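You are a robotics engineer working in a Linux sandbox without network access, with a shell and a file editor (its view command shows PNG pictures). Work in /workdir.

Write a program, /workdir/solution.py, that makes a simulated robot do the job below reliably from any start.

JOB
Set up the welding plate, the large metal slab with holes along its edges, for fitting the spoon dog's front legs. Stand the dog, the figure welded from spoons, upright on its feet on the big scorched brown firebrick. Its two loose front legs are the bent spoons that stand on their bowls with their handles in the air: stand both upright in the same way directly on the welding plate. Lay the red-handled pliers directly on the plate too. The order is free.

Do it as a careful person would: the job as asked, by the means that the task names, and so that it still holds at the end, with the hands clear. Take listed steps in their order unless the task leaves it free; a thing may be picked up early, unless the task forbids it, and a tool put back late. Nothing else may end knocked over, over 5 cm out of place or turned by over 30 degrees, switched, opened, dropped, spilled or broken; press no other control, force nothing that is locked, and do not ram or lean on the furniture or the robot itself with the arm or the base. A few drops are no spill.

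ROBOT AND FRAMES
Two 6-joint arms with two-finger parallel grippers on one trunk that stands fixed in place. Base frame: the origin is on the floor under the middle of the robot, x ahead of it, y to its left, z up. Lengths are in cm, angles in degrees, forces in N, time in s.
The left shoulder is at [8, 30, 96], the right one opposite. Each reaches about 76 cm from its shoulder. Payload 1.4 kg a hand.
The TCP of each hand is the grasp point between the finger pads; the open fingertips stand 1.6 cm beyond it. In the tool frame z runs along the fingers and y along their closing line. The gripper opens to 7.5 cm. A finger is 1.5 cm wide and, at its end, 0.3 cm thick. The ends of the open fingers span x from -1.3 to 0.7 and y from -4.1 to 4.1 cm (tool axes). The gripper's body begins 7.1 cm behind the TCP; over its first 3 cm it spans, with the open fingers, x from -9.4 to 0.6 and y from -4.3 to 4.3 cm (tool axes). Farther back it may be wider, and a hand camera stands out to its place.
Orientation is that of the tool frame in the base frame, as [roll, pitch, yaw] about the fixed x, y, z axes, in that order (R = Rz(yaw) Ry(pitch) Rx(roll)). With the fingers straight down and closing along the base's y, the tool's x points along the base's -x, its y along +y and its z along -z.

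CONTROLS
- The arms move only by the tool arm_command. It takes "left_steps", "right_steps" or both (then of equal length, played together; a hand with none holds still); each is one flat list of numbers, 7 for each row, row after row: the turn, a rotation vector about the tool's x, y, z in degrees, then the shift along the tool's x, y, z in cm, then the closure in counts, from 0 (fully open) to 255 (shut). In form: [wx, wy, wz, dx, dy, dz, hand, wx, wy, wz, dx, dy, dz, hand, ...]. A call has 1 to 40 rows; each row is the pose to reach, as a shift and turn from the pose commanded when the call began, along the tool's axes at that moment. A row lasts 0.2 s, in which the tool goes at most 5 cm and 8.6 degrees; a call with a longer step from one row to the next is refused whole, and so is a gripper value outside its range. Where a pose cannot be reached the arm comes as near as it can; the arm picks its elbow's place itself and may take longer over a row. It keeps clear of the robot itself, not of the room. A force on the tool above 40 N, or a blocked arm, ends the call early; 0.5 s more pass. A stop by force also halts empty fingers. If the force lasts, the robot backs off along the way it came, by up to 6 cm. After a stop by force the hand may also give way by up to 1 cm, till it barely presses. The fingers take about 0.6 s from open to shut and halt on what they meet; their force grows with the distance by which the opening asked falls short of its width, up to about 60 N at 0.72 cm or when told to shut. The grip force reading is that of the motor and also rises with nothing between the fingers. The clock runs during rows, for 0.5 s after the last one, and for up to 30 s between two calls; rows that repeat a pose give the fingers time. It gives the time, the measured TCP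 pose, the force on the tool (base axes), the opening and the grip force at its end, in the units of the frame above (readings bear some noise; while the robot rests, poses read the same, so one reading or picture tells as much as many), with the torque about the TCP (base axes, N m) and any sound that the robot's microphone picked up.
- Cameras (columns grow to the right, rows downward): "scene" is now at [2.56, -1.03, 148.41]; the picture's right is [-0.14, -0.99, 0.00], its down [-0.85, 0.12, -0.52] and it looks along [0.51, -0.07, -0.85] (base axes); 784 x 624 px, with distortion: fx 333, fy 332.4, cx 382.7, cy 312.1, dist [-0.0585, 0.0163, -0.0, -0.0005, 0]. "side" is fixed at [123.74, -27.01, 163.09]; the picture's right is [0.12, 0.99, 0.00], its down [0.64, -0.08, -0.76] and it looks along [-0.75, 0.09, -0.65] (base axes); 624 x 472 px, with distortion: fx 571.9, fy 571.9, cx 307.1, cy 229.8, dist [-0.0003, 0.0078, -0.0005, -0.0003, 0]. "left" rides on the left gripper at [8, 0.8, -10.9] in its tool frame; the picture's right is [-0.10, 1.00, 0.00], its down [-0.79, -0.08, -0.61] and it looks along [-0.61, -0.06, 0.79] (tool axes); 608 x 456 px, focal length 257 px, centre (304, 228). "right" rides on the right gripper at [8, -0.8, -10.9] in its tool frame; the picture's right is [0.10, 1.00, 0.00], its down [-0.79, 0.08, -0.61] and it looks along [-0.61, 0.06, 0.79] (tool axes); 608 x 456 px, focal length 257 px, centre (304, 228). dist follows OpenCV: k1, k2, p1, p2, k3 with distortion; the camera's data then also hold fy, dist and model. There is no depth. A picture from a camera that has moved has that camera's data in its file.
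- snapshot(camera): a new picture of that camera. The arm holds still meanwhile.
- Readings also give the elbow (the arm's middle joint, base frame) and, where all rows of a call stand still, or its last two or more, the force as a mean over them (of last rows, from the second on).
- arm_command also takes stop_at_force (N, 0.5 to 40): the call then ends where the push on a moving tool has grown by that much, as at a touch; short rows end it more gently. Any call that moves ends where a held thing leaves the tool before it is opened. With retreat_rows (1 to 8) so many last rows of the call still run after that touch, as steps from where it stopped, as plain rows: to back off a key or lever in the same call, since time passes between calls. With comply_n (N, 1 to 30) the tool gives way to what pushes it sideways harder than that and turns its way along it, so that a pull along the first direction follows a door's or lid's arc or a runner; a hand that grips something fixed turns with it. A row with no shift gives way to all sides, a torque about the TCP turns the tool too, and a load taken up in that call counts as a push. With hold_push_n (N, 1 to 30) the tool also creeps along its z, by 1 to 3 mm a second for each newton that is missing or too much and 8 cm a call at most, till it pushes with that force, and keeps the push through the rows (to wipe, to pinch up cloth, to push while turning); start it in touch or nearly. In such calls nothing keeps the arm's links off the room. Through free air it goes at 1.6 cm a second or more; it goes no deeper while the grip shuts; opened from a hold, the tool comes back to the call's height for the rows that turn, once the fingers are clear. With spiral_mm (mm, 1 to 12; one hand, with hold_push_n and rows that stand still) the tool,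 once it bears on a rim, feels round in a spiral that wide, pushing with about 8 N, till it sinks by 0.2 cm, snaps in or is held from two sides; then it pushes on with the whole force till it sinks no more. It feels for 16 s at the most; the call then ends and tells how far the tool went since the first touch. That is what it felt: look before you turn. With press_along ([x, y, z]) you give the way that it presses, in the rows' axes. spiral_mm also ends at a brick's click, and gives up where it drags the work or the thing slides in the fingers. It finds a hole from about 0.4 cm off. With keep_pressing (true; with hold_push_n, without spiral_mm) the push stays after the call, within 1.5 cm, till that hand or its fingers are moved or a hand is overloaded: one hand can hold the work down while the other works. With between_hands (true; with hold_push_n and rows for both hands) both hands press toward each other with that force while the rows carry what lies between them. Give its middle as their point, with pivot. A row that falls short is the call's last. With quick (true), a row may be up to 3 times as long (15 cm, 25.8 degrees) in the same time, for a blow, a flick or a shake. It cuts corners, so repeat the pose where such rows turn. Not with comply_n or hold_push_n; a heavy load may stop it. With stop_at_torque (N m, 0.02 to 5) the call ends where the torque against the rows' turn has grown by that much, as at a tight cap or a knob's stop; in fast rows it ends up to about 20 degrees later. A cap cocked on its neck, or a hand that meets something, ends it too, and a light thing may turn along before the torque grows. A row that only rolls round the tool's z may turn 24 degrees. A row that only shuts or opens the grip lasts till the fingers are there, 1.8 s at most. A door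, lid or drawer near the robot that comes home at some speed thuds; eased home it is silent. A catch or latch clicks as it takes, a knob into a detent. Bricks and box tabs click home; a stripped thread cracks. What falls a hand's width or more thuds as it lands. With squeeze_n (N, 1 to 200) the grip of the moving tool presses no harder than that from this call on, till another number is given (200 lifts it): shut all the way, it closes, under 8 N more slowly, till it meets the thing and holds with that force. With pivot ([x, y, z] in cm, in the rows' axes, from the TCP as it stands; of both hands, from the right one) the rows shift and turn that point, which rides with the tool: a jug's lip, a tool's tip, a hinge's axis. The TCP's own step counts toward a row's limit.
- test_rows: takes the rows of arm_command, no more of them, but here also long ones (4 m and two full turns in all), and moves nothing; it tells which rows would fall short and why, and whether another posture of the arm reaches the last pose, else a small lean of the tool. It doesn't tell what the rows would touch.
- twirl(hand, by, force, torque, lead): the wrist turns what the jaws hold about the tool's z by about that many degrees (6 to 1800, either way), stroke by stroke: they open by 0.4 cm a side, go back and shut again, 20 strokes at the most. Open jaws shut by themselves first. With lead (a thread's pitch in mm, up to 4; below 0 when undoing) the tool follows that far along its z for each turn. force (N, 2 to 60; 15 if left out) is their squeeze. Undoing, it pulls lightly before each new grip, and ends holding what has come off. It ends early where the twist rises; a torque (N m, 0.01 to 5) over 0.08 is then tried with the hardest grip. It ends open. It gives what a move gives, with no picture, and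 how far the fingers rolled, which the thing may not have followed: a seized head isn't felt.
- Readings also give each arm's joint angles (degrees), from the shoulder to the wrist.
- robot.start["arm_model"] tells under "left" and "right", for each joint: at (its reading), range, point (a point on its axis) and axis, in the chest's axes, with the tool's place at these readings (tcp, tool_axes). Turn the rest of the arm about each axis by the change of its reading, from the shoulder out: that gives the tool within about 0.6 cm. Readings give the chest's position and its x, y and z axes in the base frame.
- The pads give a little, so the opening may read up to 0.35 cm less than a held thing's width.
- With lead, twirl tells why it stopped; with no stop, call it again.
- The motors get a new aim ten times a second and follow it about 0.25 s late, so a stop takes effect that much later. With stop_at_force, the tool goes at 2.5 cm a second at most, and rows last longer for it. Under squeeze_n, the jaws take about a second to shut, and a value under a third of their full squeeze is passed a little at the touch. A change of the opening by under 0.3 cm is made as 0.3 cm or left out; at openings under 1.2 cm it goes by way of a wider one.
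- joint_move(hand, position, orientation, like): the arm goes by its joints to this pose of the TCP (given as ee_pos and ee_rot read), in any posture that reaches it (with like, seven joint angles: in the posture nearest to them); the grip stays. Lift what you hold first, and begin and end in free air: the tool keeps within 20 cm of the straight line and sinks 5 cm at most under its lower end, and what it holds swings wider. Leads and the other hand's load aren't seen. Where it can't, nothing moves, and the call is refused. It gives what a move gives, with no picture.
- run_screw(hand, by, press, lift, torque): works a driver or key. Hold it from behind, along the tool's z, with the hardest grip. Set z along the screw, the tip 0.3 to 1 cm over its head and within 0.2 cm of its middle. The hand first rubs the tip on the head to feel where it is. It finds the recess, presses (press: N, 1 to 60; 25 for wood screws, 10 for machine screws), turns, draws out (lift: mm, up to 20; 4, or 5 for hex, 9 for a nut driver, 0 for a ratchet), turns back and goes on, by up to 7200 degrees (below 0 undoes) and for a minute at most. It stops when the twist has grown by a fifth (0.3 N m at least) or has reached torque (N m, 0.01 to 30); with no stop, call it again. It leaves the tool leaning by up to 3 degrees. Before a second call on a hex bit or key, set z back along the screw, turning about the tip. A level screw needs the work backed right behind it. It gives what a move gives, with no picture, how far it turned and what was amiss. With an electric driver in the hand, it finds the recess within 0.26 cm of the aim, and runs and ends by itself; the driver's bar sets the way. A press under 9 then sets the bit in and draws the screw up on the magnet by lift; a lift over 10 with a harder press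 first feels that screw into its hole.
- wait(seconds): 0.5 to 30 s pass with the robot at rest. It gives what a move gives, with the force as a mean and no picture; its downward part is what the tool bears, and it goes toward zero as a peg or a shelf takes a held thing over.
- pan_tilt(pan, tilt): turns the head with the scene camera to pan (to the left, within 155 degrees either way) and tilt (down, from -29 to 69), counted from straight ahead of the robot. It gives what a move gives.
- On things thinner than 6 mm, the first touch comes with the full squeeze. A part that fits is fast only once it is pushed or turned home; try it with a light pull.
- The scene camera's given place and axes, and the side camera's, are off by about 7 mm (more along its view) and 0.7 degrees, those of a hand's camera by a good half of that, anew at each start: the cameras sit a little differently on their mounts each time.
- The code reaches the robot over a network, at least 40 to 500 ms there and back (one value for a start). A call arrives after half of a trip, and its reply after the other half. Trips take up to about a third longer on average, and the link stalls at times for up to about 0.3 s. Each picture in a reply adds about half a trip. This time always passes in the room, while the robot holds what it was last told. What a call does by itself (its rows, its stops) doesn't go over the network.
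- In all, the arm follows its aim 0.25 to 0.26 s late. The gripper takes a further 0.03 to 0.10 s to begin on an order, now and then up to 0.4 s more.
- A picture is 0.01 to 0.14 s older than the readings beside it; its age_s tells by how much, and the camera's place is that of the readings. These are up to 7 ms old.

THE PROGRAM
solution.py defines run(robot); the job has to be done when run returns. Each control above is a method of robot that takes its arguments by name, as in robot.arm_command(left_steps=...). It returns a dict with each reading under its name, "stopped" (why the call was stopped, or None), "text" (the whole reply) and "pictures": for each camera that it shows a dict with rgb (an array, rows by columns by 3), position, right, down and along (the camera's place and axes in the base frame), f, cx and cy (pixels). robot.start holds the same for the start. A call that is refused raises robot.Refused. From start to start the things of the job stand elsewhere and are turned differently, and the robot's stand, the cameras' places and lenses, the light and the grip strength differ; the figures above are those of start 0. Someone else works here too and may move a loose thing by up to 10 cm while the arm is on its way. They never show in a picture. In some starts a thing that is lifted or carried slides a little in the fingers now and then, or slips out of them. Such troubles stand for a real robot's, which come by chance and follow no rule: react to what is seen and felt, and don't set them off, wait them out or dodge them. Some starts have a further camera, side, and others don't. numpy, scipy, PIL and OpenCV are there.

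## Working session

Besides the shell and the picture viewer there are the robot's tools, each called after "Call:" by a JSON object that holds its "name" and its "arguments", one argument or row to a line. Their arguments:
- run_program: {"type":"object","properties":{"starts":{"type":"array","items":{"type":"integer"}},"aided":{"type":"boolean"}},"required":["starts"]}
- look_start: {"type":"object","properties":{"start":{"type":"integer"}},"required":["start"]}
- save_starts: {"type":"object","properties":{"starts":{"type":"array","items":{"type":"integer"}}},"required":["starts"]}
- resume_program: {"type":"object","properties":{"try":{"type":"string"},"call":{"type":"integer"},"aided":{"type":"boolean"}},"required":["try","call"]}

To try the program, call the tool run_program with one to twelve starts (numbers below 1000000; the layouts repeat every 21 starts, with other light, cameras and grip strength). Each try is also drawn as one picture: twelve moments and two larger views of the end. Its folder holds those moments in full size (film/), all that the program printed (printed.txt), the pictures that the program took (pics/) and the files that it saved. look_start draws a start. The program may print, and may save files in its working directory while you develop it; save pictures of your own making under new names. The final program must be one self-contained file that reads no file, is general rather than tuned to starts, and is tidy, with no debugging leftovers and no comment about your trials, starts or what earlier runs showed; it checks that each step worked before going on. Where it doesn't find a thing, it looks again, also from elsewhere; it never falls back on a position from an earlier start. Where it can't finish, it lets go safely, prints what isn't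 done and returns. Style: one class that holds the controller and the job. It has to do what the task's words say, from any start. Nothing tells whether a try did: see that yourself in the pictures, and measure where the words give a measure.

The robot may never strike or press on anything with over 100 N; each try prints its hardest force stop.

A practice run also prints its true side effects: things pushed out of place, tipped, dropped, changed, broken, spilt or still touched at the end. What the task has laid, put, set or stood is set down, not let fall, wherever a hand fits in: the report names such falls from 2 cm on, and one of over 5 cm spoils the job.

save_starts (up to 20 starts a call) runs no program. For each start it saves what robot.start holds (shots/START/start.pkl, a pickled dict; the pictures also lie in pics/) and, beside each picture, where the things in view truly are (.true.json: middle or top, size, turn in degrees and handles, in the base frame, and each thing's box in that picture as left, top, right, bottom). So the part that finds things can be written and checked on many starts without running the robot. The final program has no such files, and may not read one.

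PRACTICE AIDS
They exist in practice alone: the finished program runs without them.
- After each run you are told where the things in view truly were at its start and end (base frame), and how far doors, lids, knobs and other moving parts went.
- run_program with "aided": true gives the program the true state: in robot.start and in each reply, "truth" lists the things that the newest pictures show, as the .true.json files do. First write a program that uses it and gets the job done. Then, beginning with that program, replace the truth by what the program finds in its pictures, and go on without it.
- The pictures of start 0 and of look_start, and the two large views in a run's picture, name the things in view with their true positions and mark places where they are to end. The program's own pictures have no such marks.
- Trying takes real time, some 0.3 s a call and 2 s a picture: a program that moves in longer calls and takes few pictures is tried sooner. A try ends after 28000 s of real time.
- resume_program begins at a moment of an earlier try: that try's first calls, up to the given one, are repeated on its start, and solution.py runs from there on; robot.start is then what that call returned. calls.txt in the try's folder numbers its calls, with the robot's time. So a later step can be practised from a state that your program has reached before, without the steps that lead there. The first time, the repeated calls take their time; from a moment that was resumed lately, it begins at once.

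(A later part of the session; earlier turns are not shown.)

```bash
cd /workdir; mkdir -p dev; cat > dev/tab.py <<'E'
import json,glob,pickle
for s in range(40):
    th={}
    seen=set()
    out=[]
    for f in sorted(glob.glob(f'shots/{s}/pics/*.true.json')):
        for t in json.load(open(f))['things']:
            k=(t['name'],tuple(t['centre']))
            if k in seen: continue
            seen.add(k); out.append(t)
    d=pickle.load(open(f'shots/{s}/start.pkl','rb'))
    print('==',s,list(d['pictures']),d['head pan, tilt'],d['left_ee_pos'],d['right_ee_pos'],d['chest position'], d['pictures']['scene']['f'])
    for n in ['welding plate','scorched firebrick','spoon dog','bent spoon leg','pliers','earth clamp','steel shim']:
        for t in out:
            if t['name']==n: print('   ',n,t['centre'],t.get('size'),t.get('yaw'),t.get('tilt'),t.get('foot_top_z'),t.get('handles',''))
    print('    others',sorted(set(t['name'] for t in out)-set(['welding plate','scorched firebrick','spoon dog','bent spoon leg','pliers','earth clamp','steel shim'])))
E
python3 dev/tab.py | head -230
```

```text
== 0 ['scene', 'right', 'left', 'side'] [-8.2, 58.7] [39.44, 30.27, 88.82] [30.55, -30.24, 88.44] [-0.01, 0.0, 96.01] 333.0
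    welding plate [53.8, -30.3, 86.0] [57.4, 30.9, 2.0] -90.0 0 [85.0, 87.0] 
    scorched firebrick [56.9, -8.2, 88.5] [19.2, 25.8, 3.0] -90.0 0 [87.0, 89.9] 
    spoon dog [58.6, -27.2, 96.2] [24.4, 10.4, 18.4] -152.0 0 [87.0, 105.4] 
    bent spoon leg [50.6, 11.9, 91.1] [7.7, 4.1, 12.1] 98.0 0 [85.0, 97.1] 
    bent spoon leg [46.5, 23.5, 91.1] [7.7, 4.1, 12.1] -89.0 0 [85.0, 97.1] 
    pliers [58.2, 18.9, 85.8] [17.3, 4.0, 1.6] -90.0 1 [84.8, 86.7] [[59.0, 22.9, 85.7]]
    earth clamp [41.3, 4.6, 86.2] [17.9, 1.8, 2.4] -90.0 0 [85.0, 87.4] 
    steel shim [43.6, -6.0, 87.3] [2.7, 1.1, 0.6] -98.0 0 [87.0, 87.6] 
    others ['earth clamp lever', 'spoon handle', 'teaspoon', 'top bench drawer']
== 1 ['scene', 'right', 'left', 'side'] [-8.3, 45.9] [39.82, 30.28, 88.46] [30.53, -30.0, 88.38] [-0.01, -0.01, 96.0] 424.1
    welding plate [53.8, -35.3, 86.0] [57.4, 30.9, 2.0] -90.0 0 [85.0, 87.0] 
    scorched firebrick [56.9, -13.2, 88.5] [19.2, 25.8, 3.0] -90.0 0 [87.0, 89.9] 
    spoon dog [58.6, -32.2, 96.2] [24.4, 10.4, 18.4] -152.0 0 [87.0, 105.4] 
    bent spoon leg [51.9, 5.4, 91.1] [7.7, 4.1, 12.1] 99.0 0 [85.0, 97.1] 
    bent spoon leg [50.3, 15.8, 91.1] [7.7, 4.1, 12.1] -156.0 0 [85.0, 97.1] 
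    pliers [58.2, 13.9, 85.8] [17.3, 4.0, 1.6] -90.0 1 [84.8, 86.7] [[59.0, 17.9, 85.7]]
    steel shim [43.6, -11.0, 87.3] [2.7, 1.1, 0.6] -98.0 0 [87.0, 87.6] 
    others ['spoon handle', 'spoon handle offcut', 'tablespoon', 'teaspoon', 'top bench drawer']
== 2 ['scene', 'right', 'left', 'side'] [-8.3, 59.7] [30.8, 30.01, 88.52] [30.81, -29.85, 88.43] [-0.0, -0.0, 96.0] 408.3
    welding plate [53.8, -25.3, 86.0] [57.4, 30.9, 2.0] -90.0 0 [85.0, 87.0] 
    scorched firebrick [56.9, -3.2, 88.5] [19.2, 25.8, 3.0] -90.0 0 [87.0, 89.9] 
    spoon dog [58.6, -22.2, 96.2] [24.4, 10.4, 18.4] -152.0 0 [87.0, 105.4] 
    bent spoon leg [51.0, 16.6, 91.1] [7.7, 4.1, 12.1] 104.0 0 [85.0, 97.1] 
    bent spoon leg [46.7, 27.8, 91.1] [7.7, 4.1, 12.1] 33.0 0 [85.0, 97.1] 
    pliers [58.2, 23.9, 85.8] [17.3, 4.0, 1.6] -90.0 1 [84.8, 86.7] [[59.0, 27.9, 85.7]]
    earth clamp [41.3, 9.6, 86.2] [17.9, 1.8, 2.4] -90.0 0 [85.0, 87.4] 
    steel shim [43.6, -1.0, 87.3] [2.7, 1.1, 0.6] -98.0 0 [87.0, 87.6] 
    others ['earth clamp lever', 'spoon handle', 'spoon handle offcut', 'teaspoon', 'top bench drawer']
== 3 ['scene', 'right', 'left', 'side'] [-6.7, 59.3] [39.9, 30.27, 88.6] [30.67, -30.2, 88.46] [0.0, -0.01, 96.01] 377.8
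    welding plate [53.8, -30.3, 86.0] [57.4, 30.9, 2.0] -90.0 0 [85.0, 87.0] 
    scorched firebrick [56.9, -8.2, 88.5] [19.2, 25.8, 3.0] -90.0 0 [87.0, 89.9] 
    spoon dog [58.6, -27.2, 96.2] [24.4, 10.4, 18.4] -152.0 0 [87.0, 105.4] 
    bent spoon leg [51.0, 10.4, 91.1] [7.7, 4.1, 12.1] 81.0 0 [85.0, 97.1] 
    bent spoon leg [47.9, 21.7, 91.1] [7.7, 4.1, 12.1] -80.0 0 [85.0, 97.1] 
    pliers [58.2, 18.9, 85.8] [17.3, 4.0, 1.6] -90.0 1 [84.8, 86.7] [[59.0, 22.9, 85.7]]
    earth clamp [41.3, 4.6, 86.2] [17.9, 1.8, 2.4] -90.0 0 [85.0, 87.4] 
    steel shim [43.6, -6.0, 87.3] [2.7, 1.1, 0.6] -98.0 0 [87.0, 87.6] 
    others ['earth clamp lever', 'spoon handle', 'teaspoon', 'top bench drawer']
== 4 ['scene', 'right', 'left', 'side'] [-2.8, 48.3] [39.82, 30.3, 88.54] [30.62, -29.97, 88.45] [0.01, 0.01, 96.01] 410.6
    welding plate [58.8, -30.3, 86.0] [57.4, 30.9, 2.0] -90.0 0 [85.0, 87.0] 
    scorched firebrick [61.9, -8.2, 88.5] [19.2, 25.8, 3.0] -90.0 0 [87.0, 89.9] 
    spoon dog [63.6, -27.2, 96.2] [24.4, 10.4, 18.4] -152.0 0 [87.0, 105.4] 
    bent spoon leg [55.2, 12.0, 91.1] [7.7, 4.1, 12.1] 48.0 0 [85.0, 97.1] 
    bent spoon leg [52.7, 23.1, 91.1] [7.7, 4.1, 12.1] -101.0 0 [85.0, 97.1] 
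    pliers [63.2, 18.9, 85.8] [17.3, 4.0, 1.6] -90.0 1 [84.8, 86.7] [[64.0, 22.9, 85.7]]
    earth clamp [46.3, 4.6, 86.2] [17.9, 1.8, 2.4] -90.0 0 [85.0, 87.4] 
    steel shim [48.6, -6.0, 87.3] [2.7, 1.1, 0.6] -98.0 0 [87.0, 87.6] 
    others ['earth clamp lever', 'spoon handle', 'teaspoon', 'top bench drawer']
== 5 ['scene', 'right', 'left', 'side'] [-1.2, 57.6] [39.67, 29.96, 88.49] [30.53, -30.22, 88.46] [-0.01, 0.01, 96.0] 378.4
    welding plate [53.8, -30.3, 86.0] [57.4, 30.9, 2.0] -90.0 0 [85.0, 87.0] 
    scorched firebrick [56.9, -8.2, 88.5] [19.2, 25.8, 3.0] -90.0 0 [87.0, 89.9] 
    spoon dog [58.6, -27.2, 96.2] [24.4, 10.4, 18.4] -152.0 0 [87.0, 105.4] 
    bent spoon leg [49.8, 11.1, 91.1] [7.7, 4.1, 12.1] 41.0 0 [85.0, 97.1] 
    bent spoon leg [47.9, 21.7, 91.1] [7.7, 4.1, 12.1] -80.0 0 [85.0, 97.1] 
    pliers [58.2, 18.9, 85.8] [17.3, 4.0, 1.6] -90.0 1 [84.8, 86.7] [[59.0, 22.9, 85.7]]
    earth clamp [41.3, 4.6, 86.2] [17.9, 1.8, 2.4] -90.0 0 [85.0, 87.4] 
    steel shim [43.6, -6.0, 87.3] [2.7, 1.1, 0.6] -98.0 0 [87.0, 87.6] 
    others ['earth clamp lever', 'spoon handle', 'teaspoon', 'top bench drawer']
== 6 ['scene', 'right', 'left', 'side'] [-10.3, 58.2] [30.62, 30.21, 88.57] [30.72, -30.04, 88.46] [0.01, -0.0, 96.0] 391.0
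    welding plate [53.8, -25.3, 86.0] [57.4, 30.9, 2.0] -90.0 0 [85.0, 87.0] 
    scorched firebrick [56.9, -3.2, 88.5] [19.2, 25.8, 3.0] -90.0 0 [87.0, 89.9] 
    spoon dog [58.6, -22.2, 96.2] [24.4, 10.4, 18.4] -152.0 0 [87.0, 105.4] 
    bent spoon leg [48.9, 16.6, 91.1] [7.7, 4.1, 12.1] 25.0 0 [85.0, 97.1] 
    bent spoon leg [46.0, 28.1, 91.1] [7.7, 4.1, 12.1] 62.0 0 [85.0, 97.1] 
    pliers [58.2, 23.9, 85.8] [17.3, 4.0, 1.6] -90.0 1 [84.8, 86.7] [[59.0, 27.9, 85.7]]
    earth clamp [41.3, 9.6, 86.2] [17.9, 1.8, 2.4] -90.0 0 [85.0, 87.4] 
    steel shim [43.6, -1.0, 87.3] [2.7, 1.1, 0.6] -98.0 0 [87.0, 87.6] 
    others ['earth clamp lever', 'spoon handle', 'spoon handle offcut', 'teaspoon', 'top bench drawer']
== 7 ['scene', 'right', 'left', 'side'] [-6.7, 59.7] [39.85, 30.29, 88.52] [30.6, -30.0, 88.43] [-0.01, 0.01, 96.0] 353.1
    welding plate [53.8, -30.3, 86.0] [57.4, 30.9, 2.0] -90.0 0 [85.0, 87.0] 
    scorched firebrick [56.9, -8.2, 88.5] [19.2, 25.8, 3.0] -90.0 0 [87.0, 89.9] 
    spoon dog [58.6, -27.2, 96.2] [24.4, 10.4, 18.4] -152.0 0 [87.0, 105.4] 
    bent spoon leg [50.5, 10.3, 91.1] [7.7, 4.1, 12.1] 34.0 0 [85.0, 97.1] 
    bent spoon leg [47.9, 21.7, 91.1] [7.7, 4.1, 12.1] -80.0 0 [85.0, 97.1] 
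    pliers [58.2, 18.9, 85.8] [17.3, 4.0, 1.6] -90.0 1 [84.8, 86.7] [[59.0, 22.9, 85.7]]
    earth clamp [41.3, 4.6, 86.2] [17.9, 1.8, 2.4] -90.0 0 [85.0, 87.4] 
    steel shim [43.6, -6.0, 87.3] [2.7, 1.1, 0.6] -98.0 0 [87.0, 87.6] 
    others ['earth clamp lever', 'spoon handle', 'teaspoon', 'top bench drawer']
== 8 ['scene', 'right', 'left', 'side'] [-4.1, 46.3] [39.7, 29.81, 88.52] [30.7, -29.78, 88.46] [0.0, -0.01, 95.98] 436.2
    welding plate [53.8, -30.3, 86.0] [57.4, 30.9, 2.0] -90.0 0 [85.0, 87.0] 
    scorched firebrick [56.9, -8.2, 88.5] [19.2, 25.8, 3.0] -90.0 0 [87.0, 89.9] 
    spoon dog [58.6, -27.2, 96.2] [24.4, 10.4, 18.4] -152.0 0 [87.0, 105.4] 
    bent spoon leg [49.9, 13.6, 91.1] [7.7, 4.1, 12.1] -5.0 0 [85.0, 97.1] 
    bent spoon leg [49.8, 21.6, 91.1] [7.7, 4.1, 12.1] -151.0 0 [85.0, 97.1] 
    pliers [58.2, 18.9, 85.8] [17.3, 4.0, 1.6] -90.0 1 [84.8, 86.7] [[59.0, 22.9, 85.7]]
    earth clamp [41.3, 4.6, 86.2] [17.9, 1.8, 2.4] -90.0 0 [85.0, 87.4] 
    steel shim [43.6, -6.0, 87.3] [2.7, 1.1, 0.6] -98.0 0 [87.0, 87.6] 
    others ['earth clamp lever', 'spoon handle', 'teaspoon', 'top bench drawer']
== 9 ['scene', 'right', 'left', 'side'] [-8.9, 43.3] [30.71, 30.01, 88.47] [29.82, -24.4, 88.42] [-0.0, 0.01, 95.99] 357.1
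    welding plate [48.8, -25.3, 86.0] [57.4, 30.9, 2.0] -90.0 0 [85.0, 87.0] 
    scorched firebrick [51.9, -3.2, 88.5] [19.2, 25.8, 3.0] -90.0 0 [87.0, 89.9] 
    spoon dog [53.6, -22.2, 96.2] [24.4, 10.4, 18.4] -152.0 0 [87.0, 105.4] 
    bent spoon leg [45.0, 17.2, 91.1] [7.7, 4.1, 12.1] -26.0 0 [85.0, 97.1] 
    bent spoon leg [42.9, 26.7, 91.1] [7.7, 4.1, 12.1] -80.0 0 [85.0, 97.1] 
    pliers [53.2, 23.9, 85.8] [17.3, 4.0, 1.6] -90.0 1 [84.8, 86.7] [[54.0, 27.9, 85.7]]
    earth clamp [36.3, 9.6, 86.2] [17.9, 1.8, 2.4] -90.0 0 [85.0, 87.4] 
    steel shim [38.6, -1.0, 87.3] [2.7, 1.1, 0.6] -98.0 0 [87.0, 87.6] 
    others ['earth clamp lever', 'spoon handle', 'spoon handle offcut', 'teaspoon', 'top bench drawer']
== 10 ['scene', 'right', 'left', 'side'] [-15.0, 60.4] [30.6, 29.99, 88.43] [29.89, -24.56, 88.4] [-0.01, -0.01, 96.0] 346.8
    welding plate [48.8, -30.3, 86.0] [57.4, 30.9, 2.0] -90.0 0 [85.0, 87.0] 
    scorched firebrick [51.9, -8.2, 88.5] [19.2, 25.8, 3.0] -90.0 0 [87.0, 89.9] 
    spoon dog [53.6, -27.2, 96.2] [24.4, 10.4, 18.4] -152.0 0 [87.0, 105.4] 
    bent spoon leg [47.6, 14.5, 91.1] [7.7, 4.1, 12.1] -110.0 0 [85.0, 97.1] 
    bent spoon leg [42.4, 24.2, 91.1] [7.7, 4.1, 12.1] -30.0 0 [85.0, 97.1] 
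    pliers [53.2, 18.9, 85.8] [17.3, 4.0, 1.6] -90.0 1 [84.8, 86.7] [[54.0, 22.9, 85.7]]
    earth clamp [36.3, 4.6, 86.2] [17.9, 1.8, 2.4] -90.0 0 [85.0, 87.4] 
    steel shim [38.6, -6.0, 87.3] [2.7, 1.1, 0.6] -98.0 0 [87.0, 87.6] 
    others ['earth clamp lever', 'spoon handle', 'spoon handle offcut', 'teaspoon', 'top bench drawer']
== 11 ['scene', 'right', 'left', 'side'] [-6.5, 47.0] [39.69, 30.05, 88.53] [30.75, -29.77, 88.44] [-0.0, 0.0, 96.0] 423.6
    welding plate [58.8, -25.3, 86.0] [57.4, 30.9, 2.0] -90.0 0 [85.0, 87.0] 
    scorched firebrick [61.9, -3.2, 88.5] [19.2, 25.8, 3.0] -90.0 0 [87.0, 89.9] 
    spoon dog [63.6, -22.2, 96.2] [24.4, 10.4, 18.4] -152.0 0 [87.0, 105.4] 
    bent spoon leg [54.9, 16.8, 91.1] [7.7, 4.1, 12.1] 36.0 0 [85.0, 97.1] 
    bent spoon leg [54.9, 25.4, 91.1] [7.7, 4.1, 12.1] 165.0 0 [85.0, 97.1] 
    pliers [63.2, 23.9, 85.8] [17.3, 4.0, 1.6] -90.0 1 [84.8, 86.7] [[64.0, 27.9, 85.7]]
    earth clamp [46.3, 9.6, 86.2] [17.9, 1.8, 2.4] -90.0 0 [85.0, 87.4] 
    steel shim [48.6, -1.0, 87.3] [2.7, 1.1, 0.6] -98.0 0 [87.0, 87.6] 
    others ['earth clamp lever', 'spoon handle', 'spoon handle offcut', 'teaspoon', 'top bench drawer']
== 12 ['scene', 'right', 'left', 'side'] [-8.9, 42.2] [30.85, 30.09, 88.62] [30.65, -29.82, 88.44] [0.0, -0.0, 96.0] 326.6
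    welding plate [53.8, -30.3, 86.0] [57.4, 30.9, 2.0] -90.0 0 [85.0, 87.0] 
    scorched firebrick [56.9, -8.2, 88.5] [19.2, 25.8, 3.0] -90.0 0 [87.0, 89.9] 
    spoon dog [58.6, -27.2, 96.2] [24.4, 10.4, 18.4] -152.0 0 [87.0, 105.4] 
    bent spoon leg [52.6, 14.5, 91.1] [7.7, 4.1, 12.1] -110.0 0 [85.0, 97.1] 
    bent spoon leg [46.5, 24.2, 91.1] [7.7, 4.1, 12.1] -2.0 0 [85.0, 97.1] 
    pliers [58.2, 18.9, 85.8] [17.3, 4.0, 1.6] -90.0 1 [84.8, 86.7] [[59.0, 22.9, 85.7]]
    earth clamp [41.3, 4.6, 86.2] [17.9, 1.8, 2.4] -90.0 0 [85.0, 87.4] 
    steel shim [43.6, -6.0, 87.3] [2.7, 1.1, 0.6] -98.0 0 [87.0, 87.6] 
    others ['earth clamp lever', 'spoon handle', 'spoon handle offcut', 'teaspoon', 'top bench drawer']
== 13 ['scene', 'right', 'left', 'side'] [-9.9, 45.9] [39.82, 29.92, 88.56] [30.65, -30.21, 88.46] [-0.03, 0.03, 95.99] 421.9
    welding plate [58.8, -30.3, 86.0] [57.4, 30.9, 2.0] -90.0 0 [85.0, 87.0] 
    scorched firebrick [61.9, -8.2, 88.5] [19.2, 25.8, 3.0] -90.0 0 [87.0, 89.9] 
    spoon dog [63.6, -27.2, 96.2] [24.4, 10.4, 18.4] -152.0 0 [87.0, 105.4] 
    bent spoon leg [55.3, 11.9, 91.1] [7.7, 4.1, 12.1] 55.0 0 [85.0, 97.1] 
    bent spoon leg [52.9, 21.7, 91.1] [7.7, 4.1, 12.1] -80.0 0 [85.0, 97.1] 
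    pliers [63.2, 18.9, 85.8] [17.3, 4.0, 1.6] -90.0 1 [84.8, 86.7] [[64.0, 22.9, 85.7]]
    earth clamp [46.3, 4.6, 86.2] [17.9, 1.8, 2.4] -90.0 0 [85.0, 87.4] 
    steel shim [48.6, -6.0, 87.3] [2.7, 1.1, 0.6] -98.0 0 [87.0, 87.6] 
    others ['earth clamp lever', 'spoon handle', 'teaspoon', 'top bench drawer']
== 14 ['scene', 'right', 'left', 'side'] [-11.3, 54.5] [39.79, 30.15, 88.54] [30.66, -30.19, 88.47] [-0.0, -0.01, 96.0] 383.2
    welding plate [53.8, -30.3, 86.0] [57.4, 30.9, 2.0] -90.0 0 [85.0, 87.0] 
    scorched firebrick [56.9, -8.2, 88.5] [19.2, 25.8, 3.0] -90.0 0 [87.0, 89.9] 
    spoon dog [58.6, -27.2, 96.2] [24.4, 10.4, 18.4] -152.0 0 [87.0, 105.4] 
    bent spoon leg [50.3, 11.5, 91.1] [7.7, 4.1, 12.1] -11.0 0 [85.0, 97.1] 
    bent spoon leg [47.9, 21.7, 91.1] [7.7, 4.1, 12.1] -80.0 0 [85.0, 97.1] 
    pliers [58.2, 18.9, 85.8] [17.3, 4.0, 1.6] -90.0 1 [84.8, 86.7] [[59.0, 22.9, 85.7]]
    earth clamp [41.3, 4.6, 86.2] [17.9, 1.8, 2.4] -90.0 0 [85.0, 87.4] 
    steel shim [43.6, -6.0, 87.3] [2.7, 1.1, 0.6] -98.0 0 [87.0, 87.6] 
    others ['earth clamp lever', 'spoon handle', 'teaspoon', 'top bench drawer']
== 15 ['scene', 'right', 'left', 'side'] [-6.3, 43.6] [30.55, 30.18, 88.47] [30.55, -29.78, 88.45] [-0.02, 0.0, 96.03] 342.7
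    welding plate [53.8, -25.3, 86.0] [57.4, 30.9, 2.0] -90.0 0 [85.0, 87.0] 
    scorched firebrick [56.9, -3.2, 88.5] [19.2, 25.8, 3.0] -90.0 0 [87.0, 89.9] 
    spoon dog [58.6, -22.2, 96.2] [24.4, 10.4, 18.4] -152.0 0 [87.0, 105.4] 
    bent spoon leg [50.7, 16.9, 91.1] [7.7, 4.1, 12.1] 12.0 0 [85.0, 97.1] 
    bent spoon leg [47.9, 26.7, 91.1] [7.7, 4.1, 12.1] -80.0 0 [85.0, 97.1] 
    pliers [58.2, 23.9, 85.8] [17.3, 4.0, 1.6] -90.0 1 [84.8, 86.7] [[59.0, 27.9, 85.7]]
    earth clamp [41.3, 9.6, 86.2] [17.9, 1.8, 2.4] -90.0 0 [85.0, 87.4] 
    steel shim [43.6, -1.0, 87.3] [2.7, 1.1, 0.6] -98.0 0 [87.0, 87.6] 
    others ['earth clamp lever', 'spoon handle', 'spoon handle offcut', 'teaspoon', 'top bench drawer']
== 16 ['scene', 'right', 'left', 'side'] [-12.2, 57.2] [39.73, 30.06, 88.61] [30.73, -29.81, 88.47] [-0.01, -0.01, 96.0] 402.1
    welding plate [53.8, -30.3, 86.0] [57.4, 30.9, 2.0] -90.0 0 [85.0, 87.0] 
    scorched firebrick [56.9, -8.2, 88.5] [19.2, 25.8, 3.0] -90.0 0 [87.0, 89.9] 
    spoon dog [58.6, -27.2, 96.2] [24.4, 10.4, 18.4] -152.0 0 [87.0, 105.4] 
    bent spoon leg [50.0, 11.1, 91.1] [7.7, 4.1, 12.1] 35.0 0 [85.0, 97.1] 
    bent spoon leg [47.9, 21.7, 91.1] [7.7, 4.1, 12.1] -80.0 0 [85.0, 97.1] 
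    pliers [58.2, 18.9, 85.8] [17.3, 4.0, 1.6] -90.0 1 [84.8, 86.7] [[59.0, 22.9, 85.7]]
    earth clamp [41.3, 4.6, 86.2] [17.9, 1.8, 2.4] -90.0 0 [85.0, 87.4] 
    steel shim [43.6, -6.0, 87.3] [2.7, 1.1, 0.6] -98.0 0 [87.0, 87.6] 
    others ['earth clamp lever', 'spoon handle', 'teaspoon', 'top bench drawer']
== 17 ['scene', 'right', 'left', 'side'] [-8.2, 56.9] [39.74, 29.96, 88.53] [30.6, -30.24, 88.44] [-0.01, 0.01, 96.01] 428.4
    welding plate [53.8, -35.3, 86.0] [57.4, 30.9, 2.0] -90.0 0 [85.0, 87.0] 
    scorched firebrick [56.9, -13.2, 88.5] [19.2, 25.8, 3.0] -90.0 0 [87.0, 89.9] 
    spoon dog [58.6, -32.2, 96.2] [24.4, 10.4, 18.4] -152.0 0 [87.0, 105.4] 
    bent spoon leg [50.9, 5.8, 91.1] [7.7, 4.1, 12.1] 74.0 0 [85.0, 97.1] 
    bent spoon leg [49.5, 15.4, 91.1] [7.7, 4.1, 12.1] -177.0 0 [85.0, 97.1] 
    pliers [58.2, 13.9, 85.8] [17.3, 4.0, 1.6] -90.0 1 [84.8, 86.7] [[59.0, 17.9, 85.7]]
    steel shim [43.6, -11.0, 87.3] [2.7, 1.1, 0.6] -98.0 0 [87.0, 87.6] 
    others ['spoon handle', 'spoon handle offcut', 'tablespoon', 'teaspoon', 'top bench drawer']
== 18 ['scene', 'right', 'left', 'side'] [-6.3, 48.9] [39.42, 30.18, 88.74] [30.69, -30.03, 88.47] [0.0, 0.01, 96.0] 371.5
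    welding plate [58.8, -25.3, 86.0] [57.4, 30.9, 2.0] -90.0 0 [85.0, 87.0] 
    scorched firebrick [61.9, -3.2, 88.5] [19.2, 25.8, 3.0] -90.0 0 [87.0, 89.9] 
    spoon dog [63.6, -22.2, 96.2] [24.4, 10.4, 18.4] -152.0 0 [87.0, 105.4] 
    bent spoon leg [54.5, 17.4, 91.1] [7.7, 4.1, 12.1] 21.0 0 [85.0, 97.1] 
    bent spoon leg [50.7, 30.4, 91.1] [7.7, 4.1, 12.1] -4.0 0 [85.0, 97.1] 
    pliers [63.2, 23.9, 85.8] [17.3, 4.0, 1.6] -90.0 1 [84.8, 86.7] [[64.0, 27.9, 85.7]]
    earth clamp [46.3, 9.6, 86.2] [17.9, 1.8, 2.4] -90.0 0 [85.0, 87.4] 
    steel shim [48.6, -1.0, 87.3] [2.7, 1.1, 0.6] -98.0 0 [87.0, 87.6] 
    others ['earth clamp lever', 'spoon handle', 'spoon handle offcut', 'teaspoon', 'top bench drawer']
== 19 ['scene', 'right', 'left', 'side'] [-8.1, 52.1] [39.75, 29.76, 88.54] [30.27, -30.13, 88.43] [0.0, -0.01, 96.0] 404.8
    welding plate [53.8, -30.3, 86.0] [57.4, 30.9, 2.0] -90.0 0 [85.0, 87.0] 
    scorched firebrick [56.9, -8.2, 88.5] [19.2, 25.8, 3.0] -90.0 0 [87.0, 89.9] 
    spoon dog [58.6, -27.2, 96.2] [24.4, 10.4, 18.4] -152.0 0 [87.0, 105.4] 
    bent spoon leg [50.7, 11.9, 91.1] [7.7, 4.1, 12.1] 46.0 0 [85.0, 97.1] 
    bent spoon leg [51.1, 22.6, 91.1] [7.7, 4.1, 12.1] -172.0 1 [85.0, 97.2] 
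    pliers [58.2, 18.9, 85.8] [17.3, 4.0, 1.6] -90.0 1 [84.8, 86.7] [[59.0, 22.9, 85.7]]
    earth clamp [41.3, 4.6, 86.2] [17.9, 1.8, 2.4] -90.0 0 [85.0, 87.4] 
    steel shim [43.6, -6.0, 87.3] [2.7, 1.1, 0.6] -98.0 0 [87.0, 87.6] 
    others ['earth clamp lever', 'spoon handle', 'teaspoon', 'top bench drawer']
== 20 ['scene', 'right', 'left', 'side'] [-16.0, 59.8] [39.83, 29.98, 88.51] [30.71, -29.95, 88.42] [-0.0, -0.0, 96.0] 351.5
    welding plate [48.8, -35.3, 86.0] [57.4, 30.9, 2.0] -90.0 0 [85.0, 87.0] 
    scorched firebrick [51.9, -13.2, 88.5] [19.2, 25.8, 3.0] -90.0 0 [87.0, 89.9] 
    spoon dog [53.6, -32.2, 96.2] [24.4, 10.4, 18.4] -152.0 0 [87.0, 105.4] 
    bent spoon leg [46.7, 6.8, 91.1] [7.7, 4.1, 12.1] 79.0 0 [85.0, 97.1] 
    bent spoon leg [42.9, 16.7, 91.1] [7.7, 4.1, 12.1] -80.0 0 [85.0, 97.1] 
    pliers [53.2, 13.9, 85.8] [17.3, 4.0, 1.6] -90.0 1 [84.8, 86.7] [[54.0, 17.9, 85.7]]
    steel shim [38.6, -11.0, 87.3] [2.7, 1.1, 0.6] -98.0 0 [87.0, 87.6] 
    others ['spoon handle', 'spoon handle offcut', 'tablespoon', 'teaspoon', 'top bench drawer']
== 21 ['scene', 'right', 'left', 'side'] [-7.1, 47.5] [39.45, 30.28, 88.8] [30.59, -30.23, 88.45] [0.0, -0.02, 95.99] 345.3
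    welding plate [53.8, -30.3, 86.0] [57.4, 30.9, 2.0] -90.0 0 [85.0, 87.0] 
    scorched firebrick [56.9, -8.2, 88.5] [19.2, 25.8, 3.0] -90.0 0 [87.0, 89.9] 
    spoon dog [58.6, -27.2, 96.2] [24.4, 10.4, 18.4] -152.0 0 [87.0, 105.4] 
    bent spoon leg [50.6, 11.9, 91.1] [7.7, 4.1, 12.1] 98.0 0 [85.0, 97.1] 
    bent spoon leg [46.5, 23.5, 91.1] [7.7, 4.1, 12.1] -89.0 0 [85.0, 97.1] 
    pliers [58.2, 18.9, 85.8] [17.3, 4.0, 1.6] -90.0 1 [84.8, 86.7] [[59.0, 22.9, 85.7]]
    earth clamp [41.3, 4.6, 86.2] [17.9, 1.8, 2.4] -90.0 0 [85.0, 87.4] 
    steel shim [43.6, -6.0, 87.3] [2.7, 1.1, 0.6] -98.0 0 [87.0, 87.6] 
    others ['earth clamp lever', 'spoon handle', 'teaspoon', 'top bench drawer']
== 22 ['scene', 'right', 'left', 'side'] [-11.2, 49.5] [39.89, 30.12, 88.69] [30.58, -30.27, 88.44] [0.02, 0.02, 96.01] 348.4
    welding plate [53.8, -35.3, 86.0] [57.4, 30.9, 2.0] -90.0 0 [85.0, 87.0] 
    scorched firebrick [56.9, -13.2, 88.5] [19.2, 25.8, 3.0] -90.0 0 [87.0, 89.9] 
    spoon dog [58.6, -32.2, 96.2] [24.4, 10.4, 18.4] -152.0 0 [87.0, 105.4] 
    bent spoon leg [51.9, 5.4, 91.1] [7.7, 4.1, 12.1] 99.0 0 [85.0, 97.1] 
    bent spoon leg [50.3, 15.8, 91.1] [7.7, 4.1, 12.1] -156.0 0 [85.0, 97.1] 
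    pliers [58.2, 13.9, 85.8] [17.3, 4.0, 1.6] -90.0 1 [84.8, 86.7] [[59.0, 17.9, 85.7]]
    steel shim [43.6, -11.0, 87.3] [2.7, 1.1, 0.6] -98.0 0 [87.0, 87.6] 
    others ['spoon handle', 'spoon handle offcut', 'tablespoon', 'teaspoon', 'top bench drawer']
== 23 ['scene', 'right', 'left', 'side'] [-3.8, 45.2] [30.82, 30.11, 88.44] [30.6, -29.82, 88.42] [-0.0, 0.01, 95.99] 321.9
    welding plate [53.8, -25.3, 86.0] [57.4, 30.9, 2.0] -90.0 0 [85.0, 87.0] 
    scorched firebrick [56.9, -3.2, 88.5] [19.2, 25.8, 3.0] -90.0 0 [87.0, 89.9] 
    spoon dog [58.6, -22.2, 96.2] [24.4, 10.4, 18.4] -152.0 0 [87.0, 105.4] Traceback (most recent call last):
  File "/workdir/dev/tab.py", line 15, in <module>
    if t['name']==n: print('   ',n,t['centre'],t.get('size'),t.get('yaw'),t.get('tilt'),t.get('foot_top_z'),t.get('handles',''))
                     ~~~~~^^^^^^^^^^^^^^^^^^^^^^^^^^^^^^^^^^^^^^^^^^^^^^^^^^^^^^^^^^^^^^^^^^^^^^^^^^^^^^^^^^^^^^^^^^^^^^^^^^^^^^
BrokenPipeError: [Errno 32] Broken pipe
```

```bash
cd /workdir; python3 -c "
import cv2
for c in ['scene','side']:
    im=cv2.imread(f'shots/0/pics/000_{c}.png')
    if c=='scene': im=im[130:380,80:660]; s=2.6
    else: im=im[170:440,0:624]; s=2.4
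    cv2.imwrite(f'dev/v_{c}.png',cv2.resize(im,None,fx=s,fy=s,interpolation=cv2.INTER_CUBIC))
"
```

```text
(no output)
```

View /workdir/dev/v_scene.png

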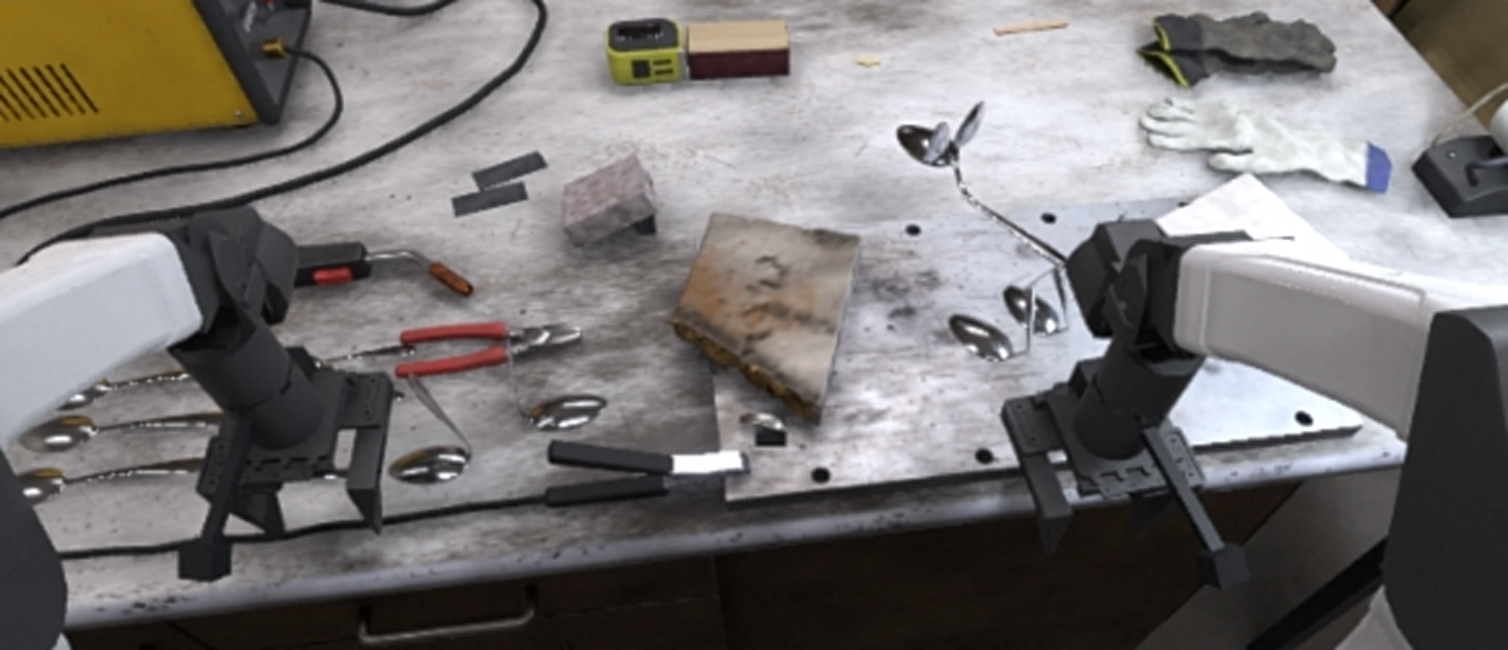

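View /workdir/dev/v_side.png

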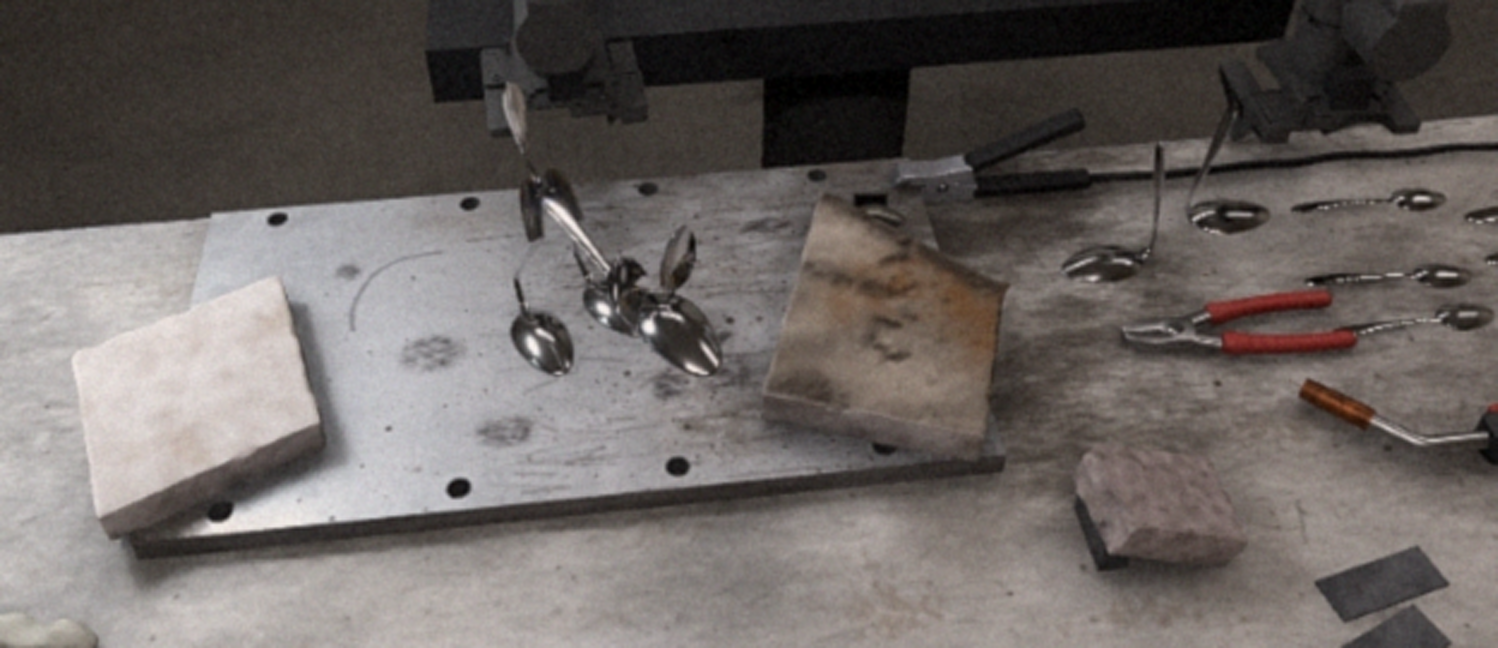

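```bash
cd /workdir; python3 dev/tab.py > dev/tab.txt; grep == dev/tab.txt | grep -vc side; python3 -c "
import cv2, numpy as np, pickle
for s in range(0,40):
    d=pickle.load(open(f'shots/{s}/start.pkl','rb'))
    p=d['pictures']
    print(s,p['scene']['rgb'].shape[:2],p['scene']['position'],p['scene']['model'],np.round(p['scene']['dist'],3)[:2],p['left']['rgb'].shape[:2],p['left']['f'],p['side']['position'],p['side']['f']) if s%3==0 else None
ims=[cv2.resize(cv2.imread(f'shots/{s}/pics/000_scene.png'),(500,398),interpolation=cv2.INTER_AREA) for s in [1,2,4,8,9,10,11,12,13,17,18,20]]
cv2.imwrite('dev/v.png',np.vstack([np.hstack(ims[i:i+4]) for i in range(0,12,4)]))
"
```

```text
0
0 (624, 784) [  2.56  -1.03 148.41] radial [-0.058  0.016] (456, 608) 257.1 [123.74 -27.01 163.09] 571.9
3 (624, 784) [  2.51  -0.83 148.33] radial [-0.058  0.016] (456, 608) 257.1 [ 88.17 -80.56 163.  ] 426.3
6 (624, 784) [  2.58  -1.31 148.48] radial [-0.058  0.016] (456, 608) 257.1 [ 73.45  46.79 177.25] 494.7
9 (624, 784) [  4.16  -1.37 150.59] radial [-0.058  0.016] (456, 608) 257.1 [ 86.28  36.99 175.62] 560.9
12 (624, 784) [  4.24  -1.39 150.75] radial [-0.058  0.016] (456, 608) 257.1 [101.89 -72.65 160.07] 439.4
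15 (624, 784) [  4.18  -0.97 150.55] radial [-0.058  0.016] (456, 608) 257.1 [ 42.83  48.97 179.79] 500.4
18 (624, 784) [  3.69  -0.91 149.75] radial [-0.058  0.016] (456, 608) 257.1 [ 64.17  61.49 167.34] 489.9
21 (624, 784) [  3.81  -1.04 149.95] radial [-0.058  0.016] (456, 608) 257.1 [ 60.46 -77.57 177.66] 409.1
24 (624, 784) [  4.06  -1.09 150.36] radial [-0.058  0.016] (456, 608) 257.1 [ 97.92  20.77 179.63] 545.3
27 (624, 784) [  4.13  -0.92 150.45] radial [-0.058  0.016] (456, 608) 257.1 [ 99.78 -28.43 183.18] 489.0
30 (624, 784) [  2.91  -1.38 148.84] radial [-0.058  0.016] (456, 608) 257.1 [ 85.7  -80.77 154.06] 443.7
33 (624, 784) [  3.36  -1.01 149.32] radial [-0.058  0.016] (456, 608) 257.1 [106.97 -65.58 161.83] 447.8
36 (624, 784) [  4.02  -0.76 150.23] radial [-0.058  0.016] (456, 608) 257.1 [129.7  -14.81 154.06] 539.5
39 (624, 784) [  3.33  -0.24 149.21] radial [-0.058  0.016] (456, 608) 257.1 [105.93  41.96 164.68] 561.3
```

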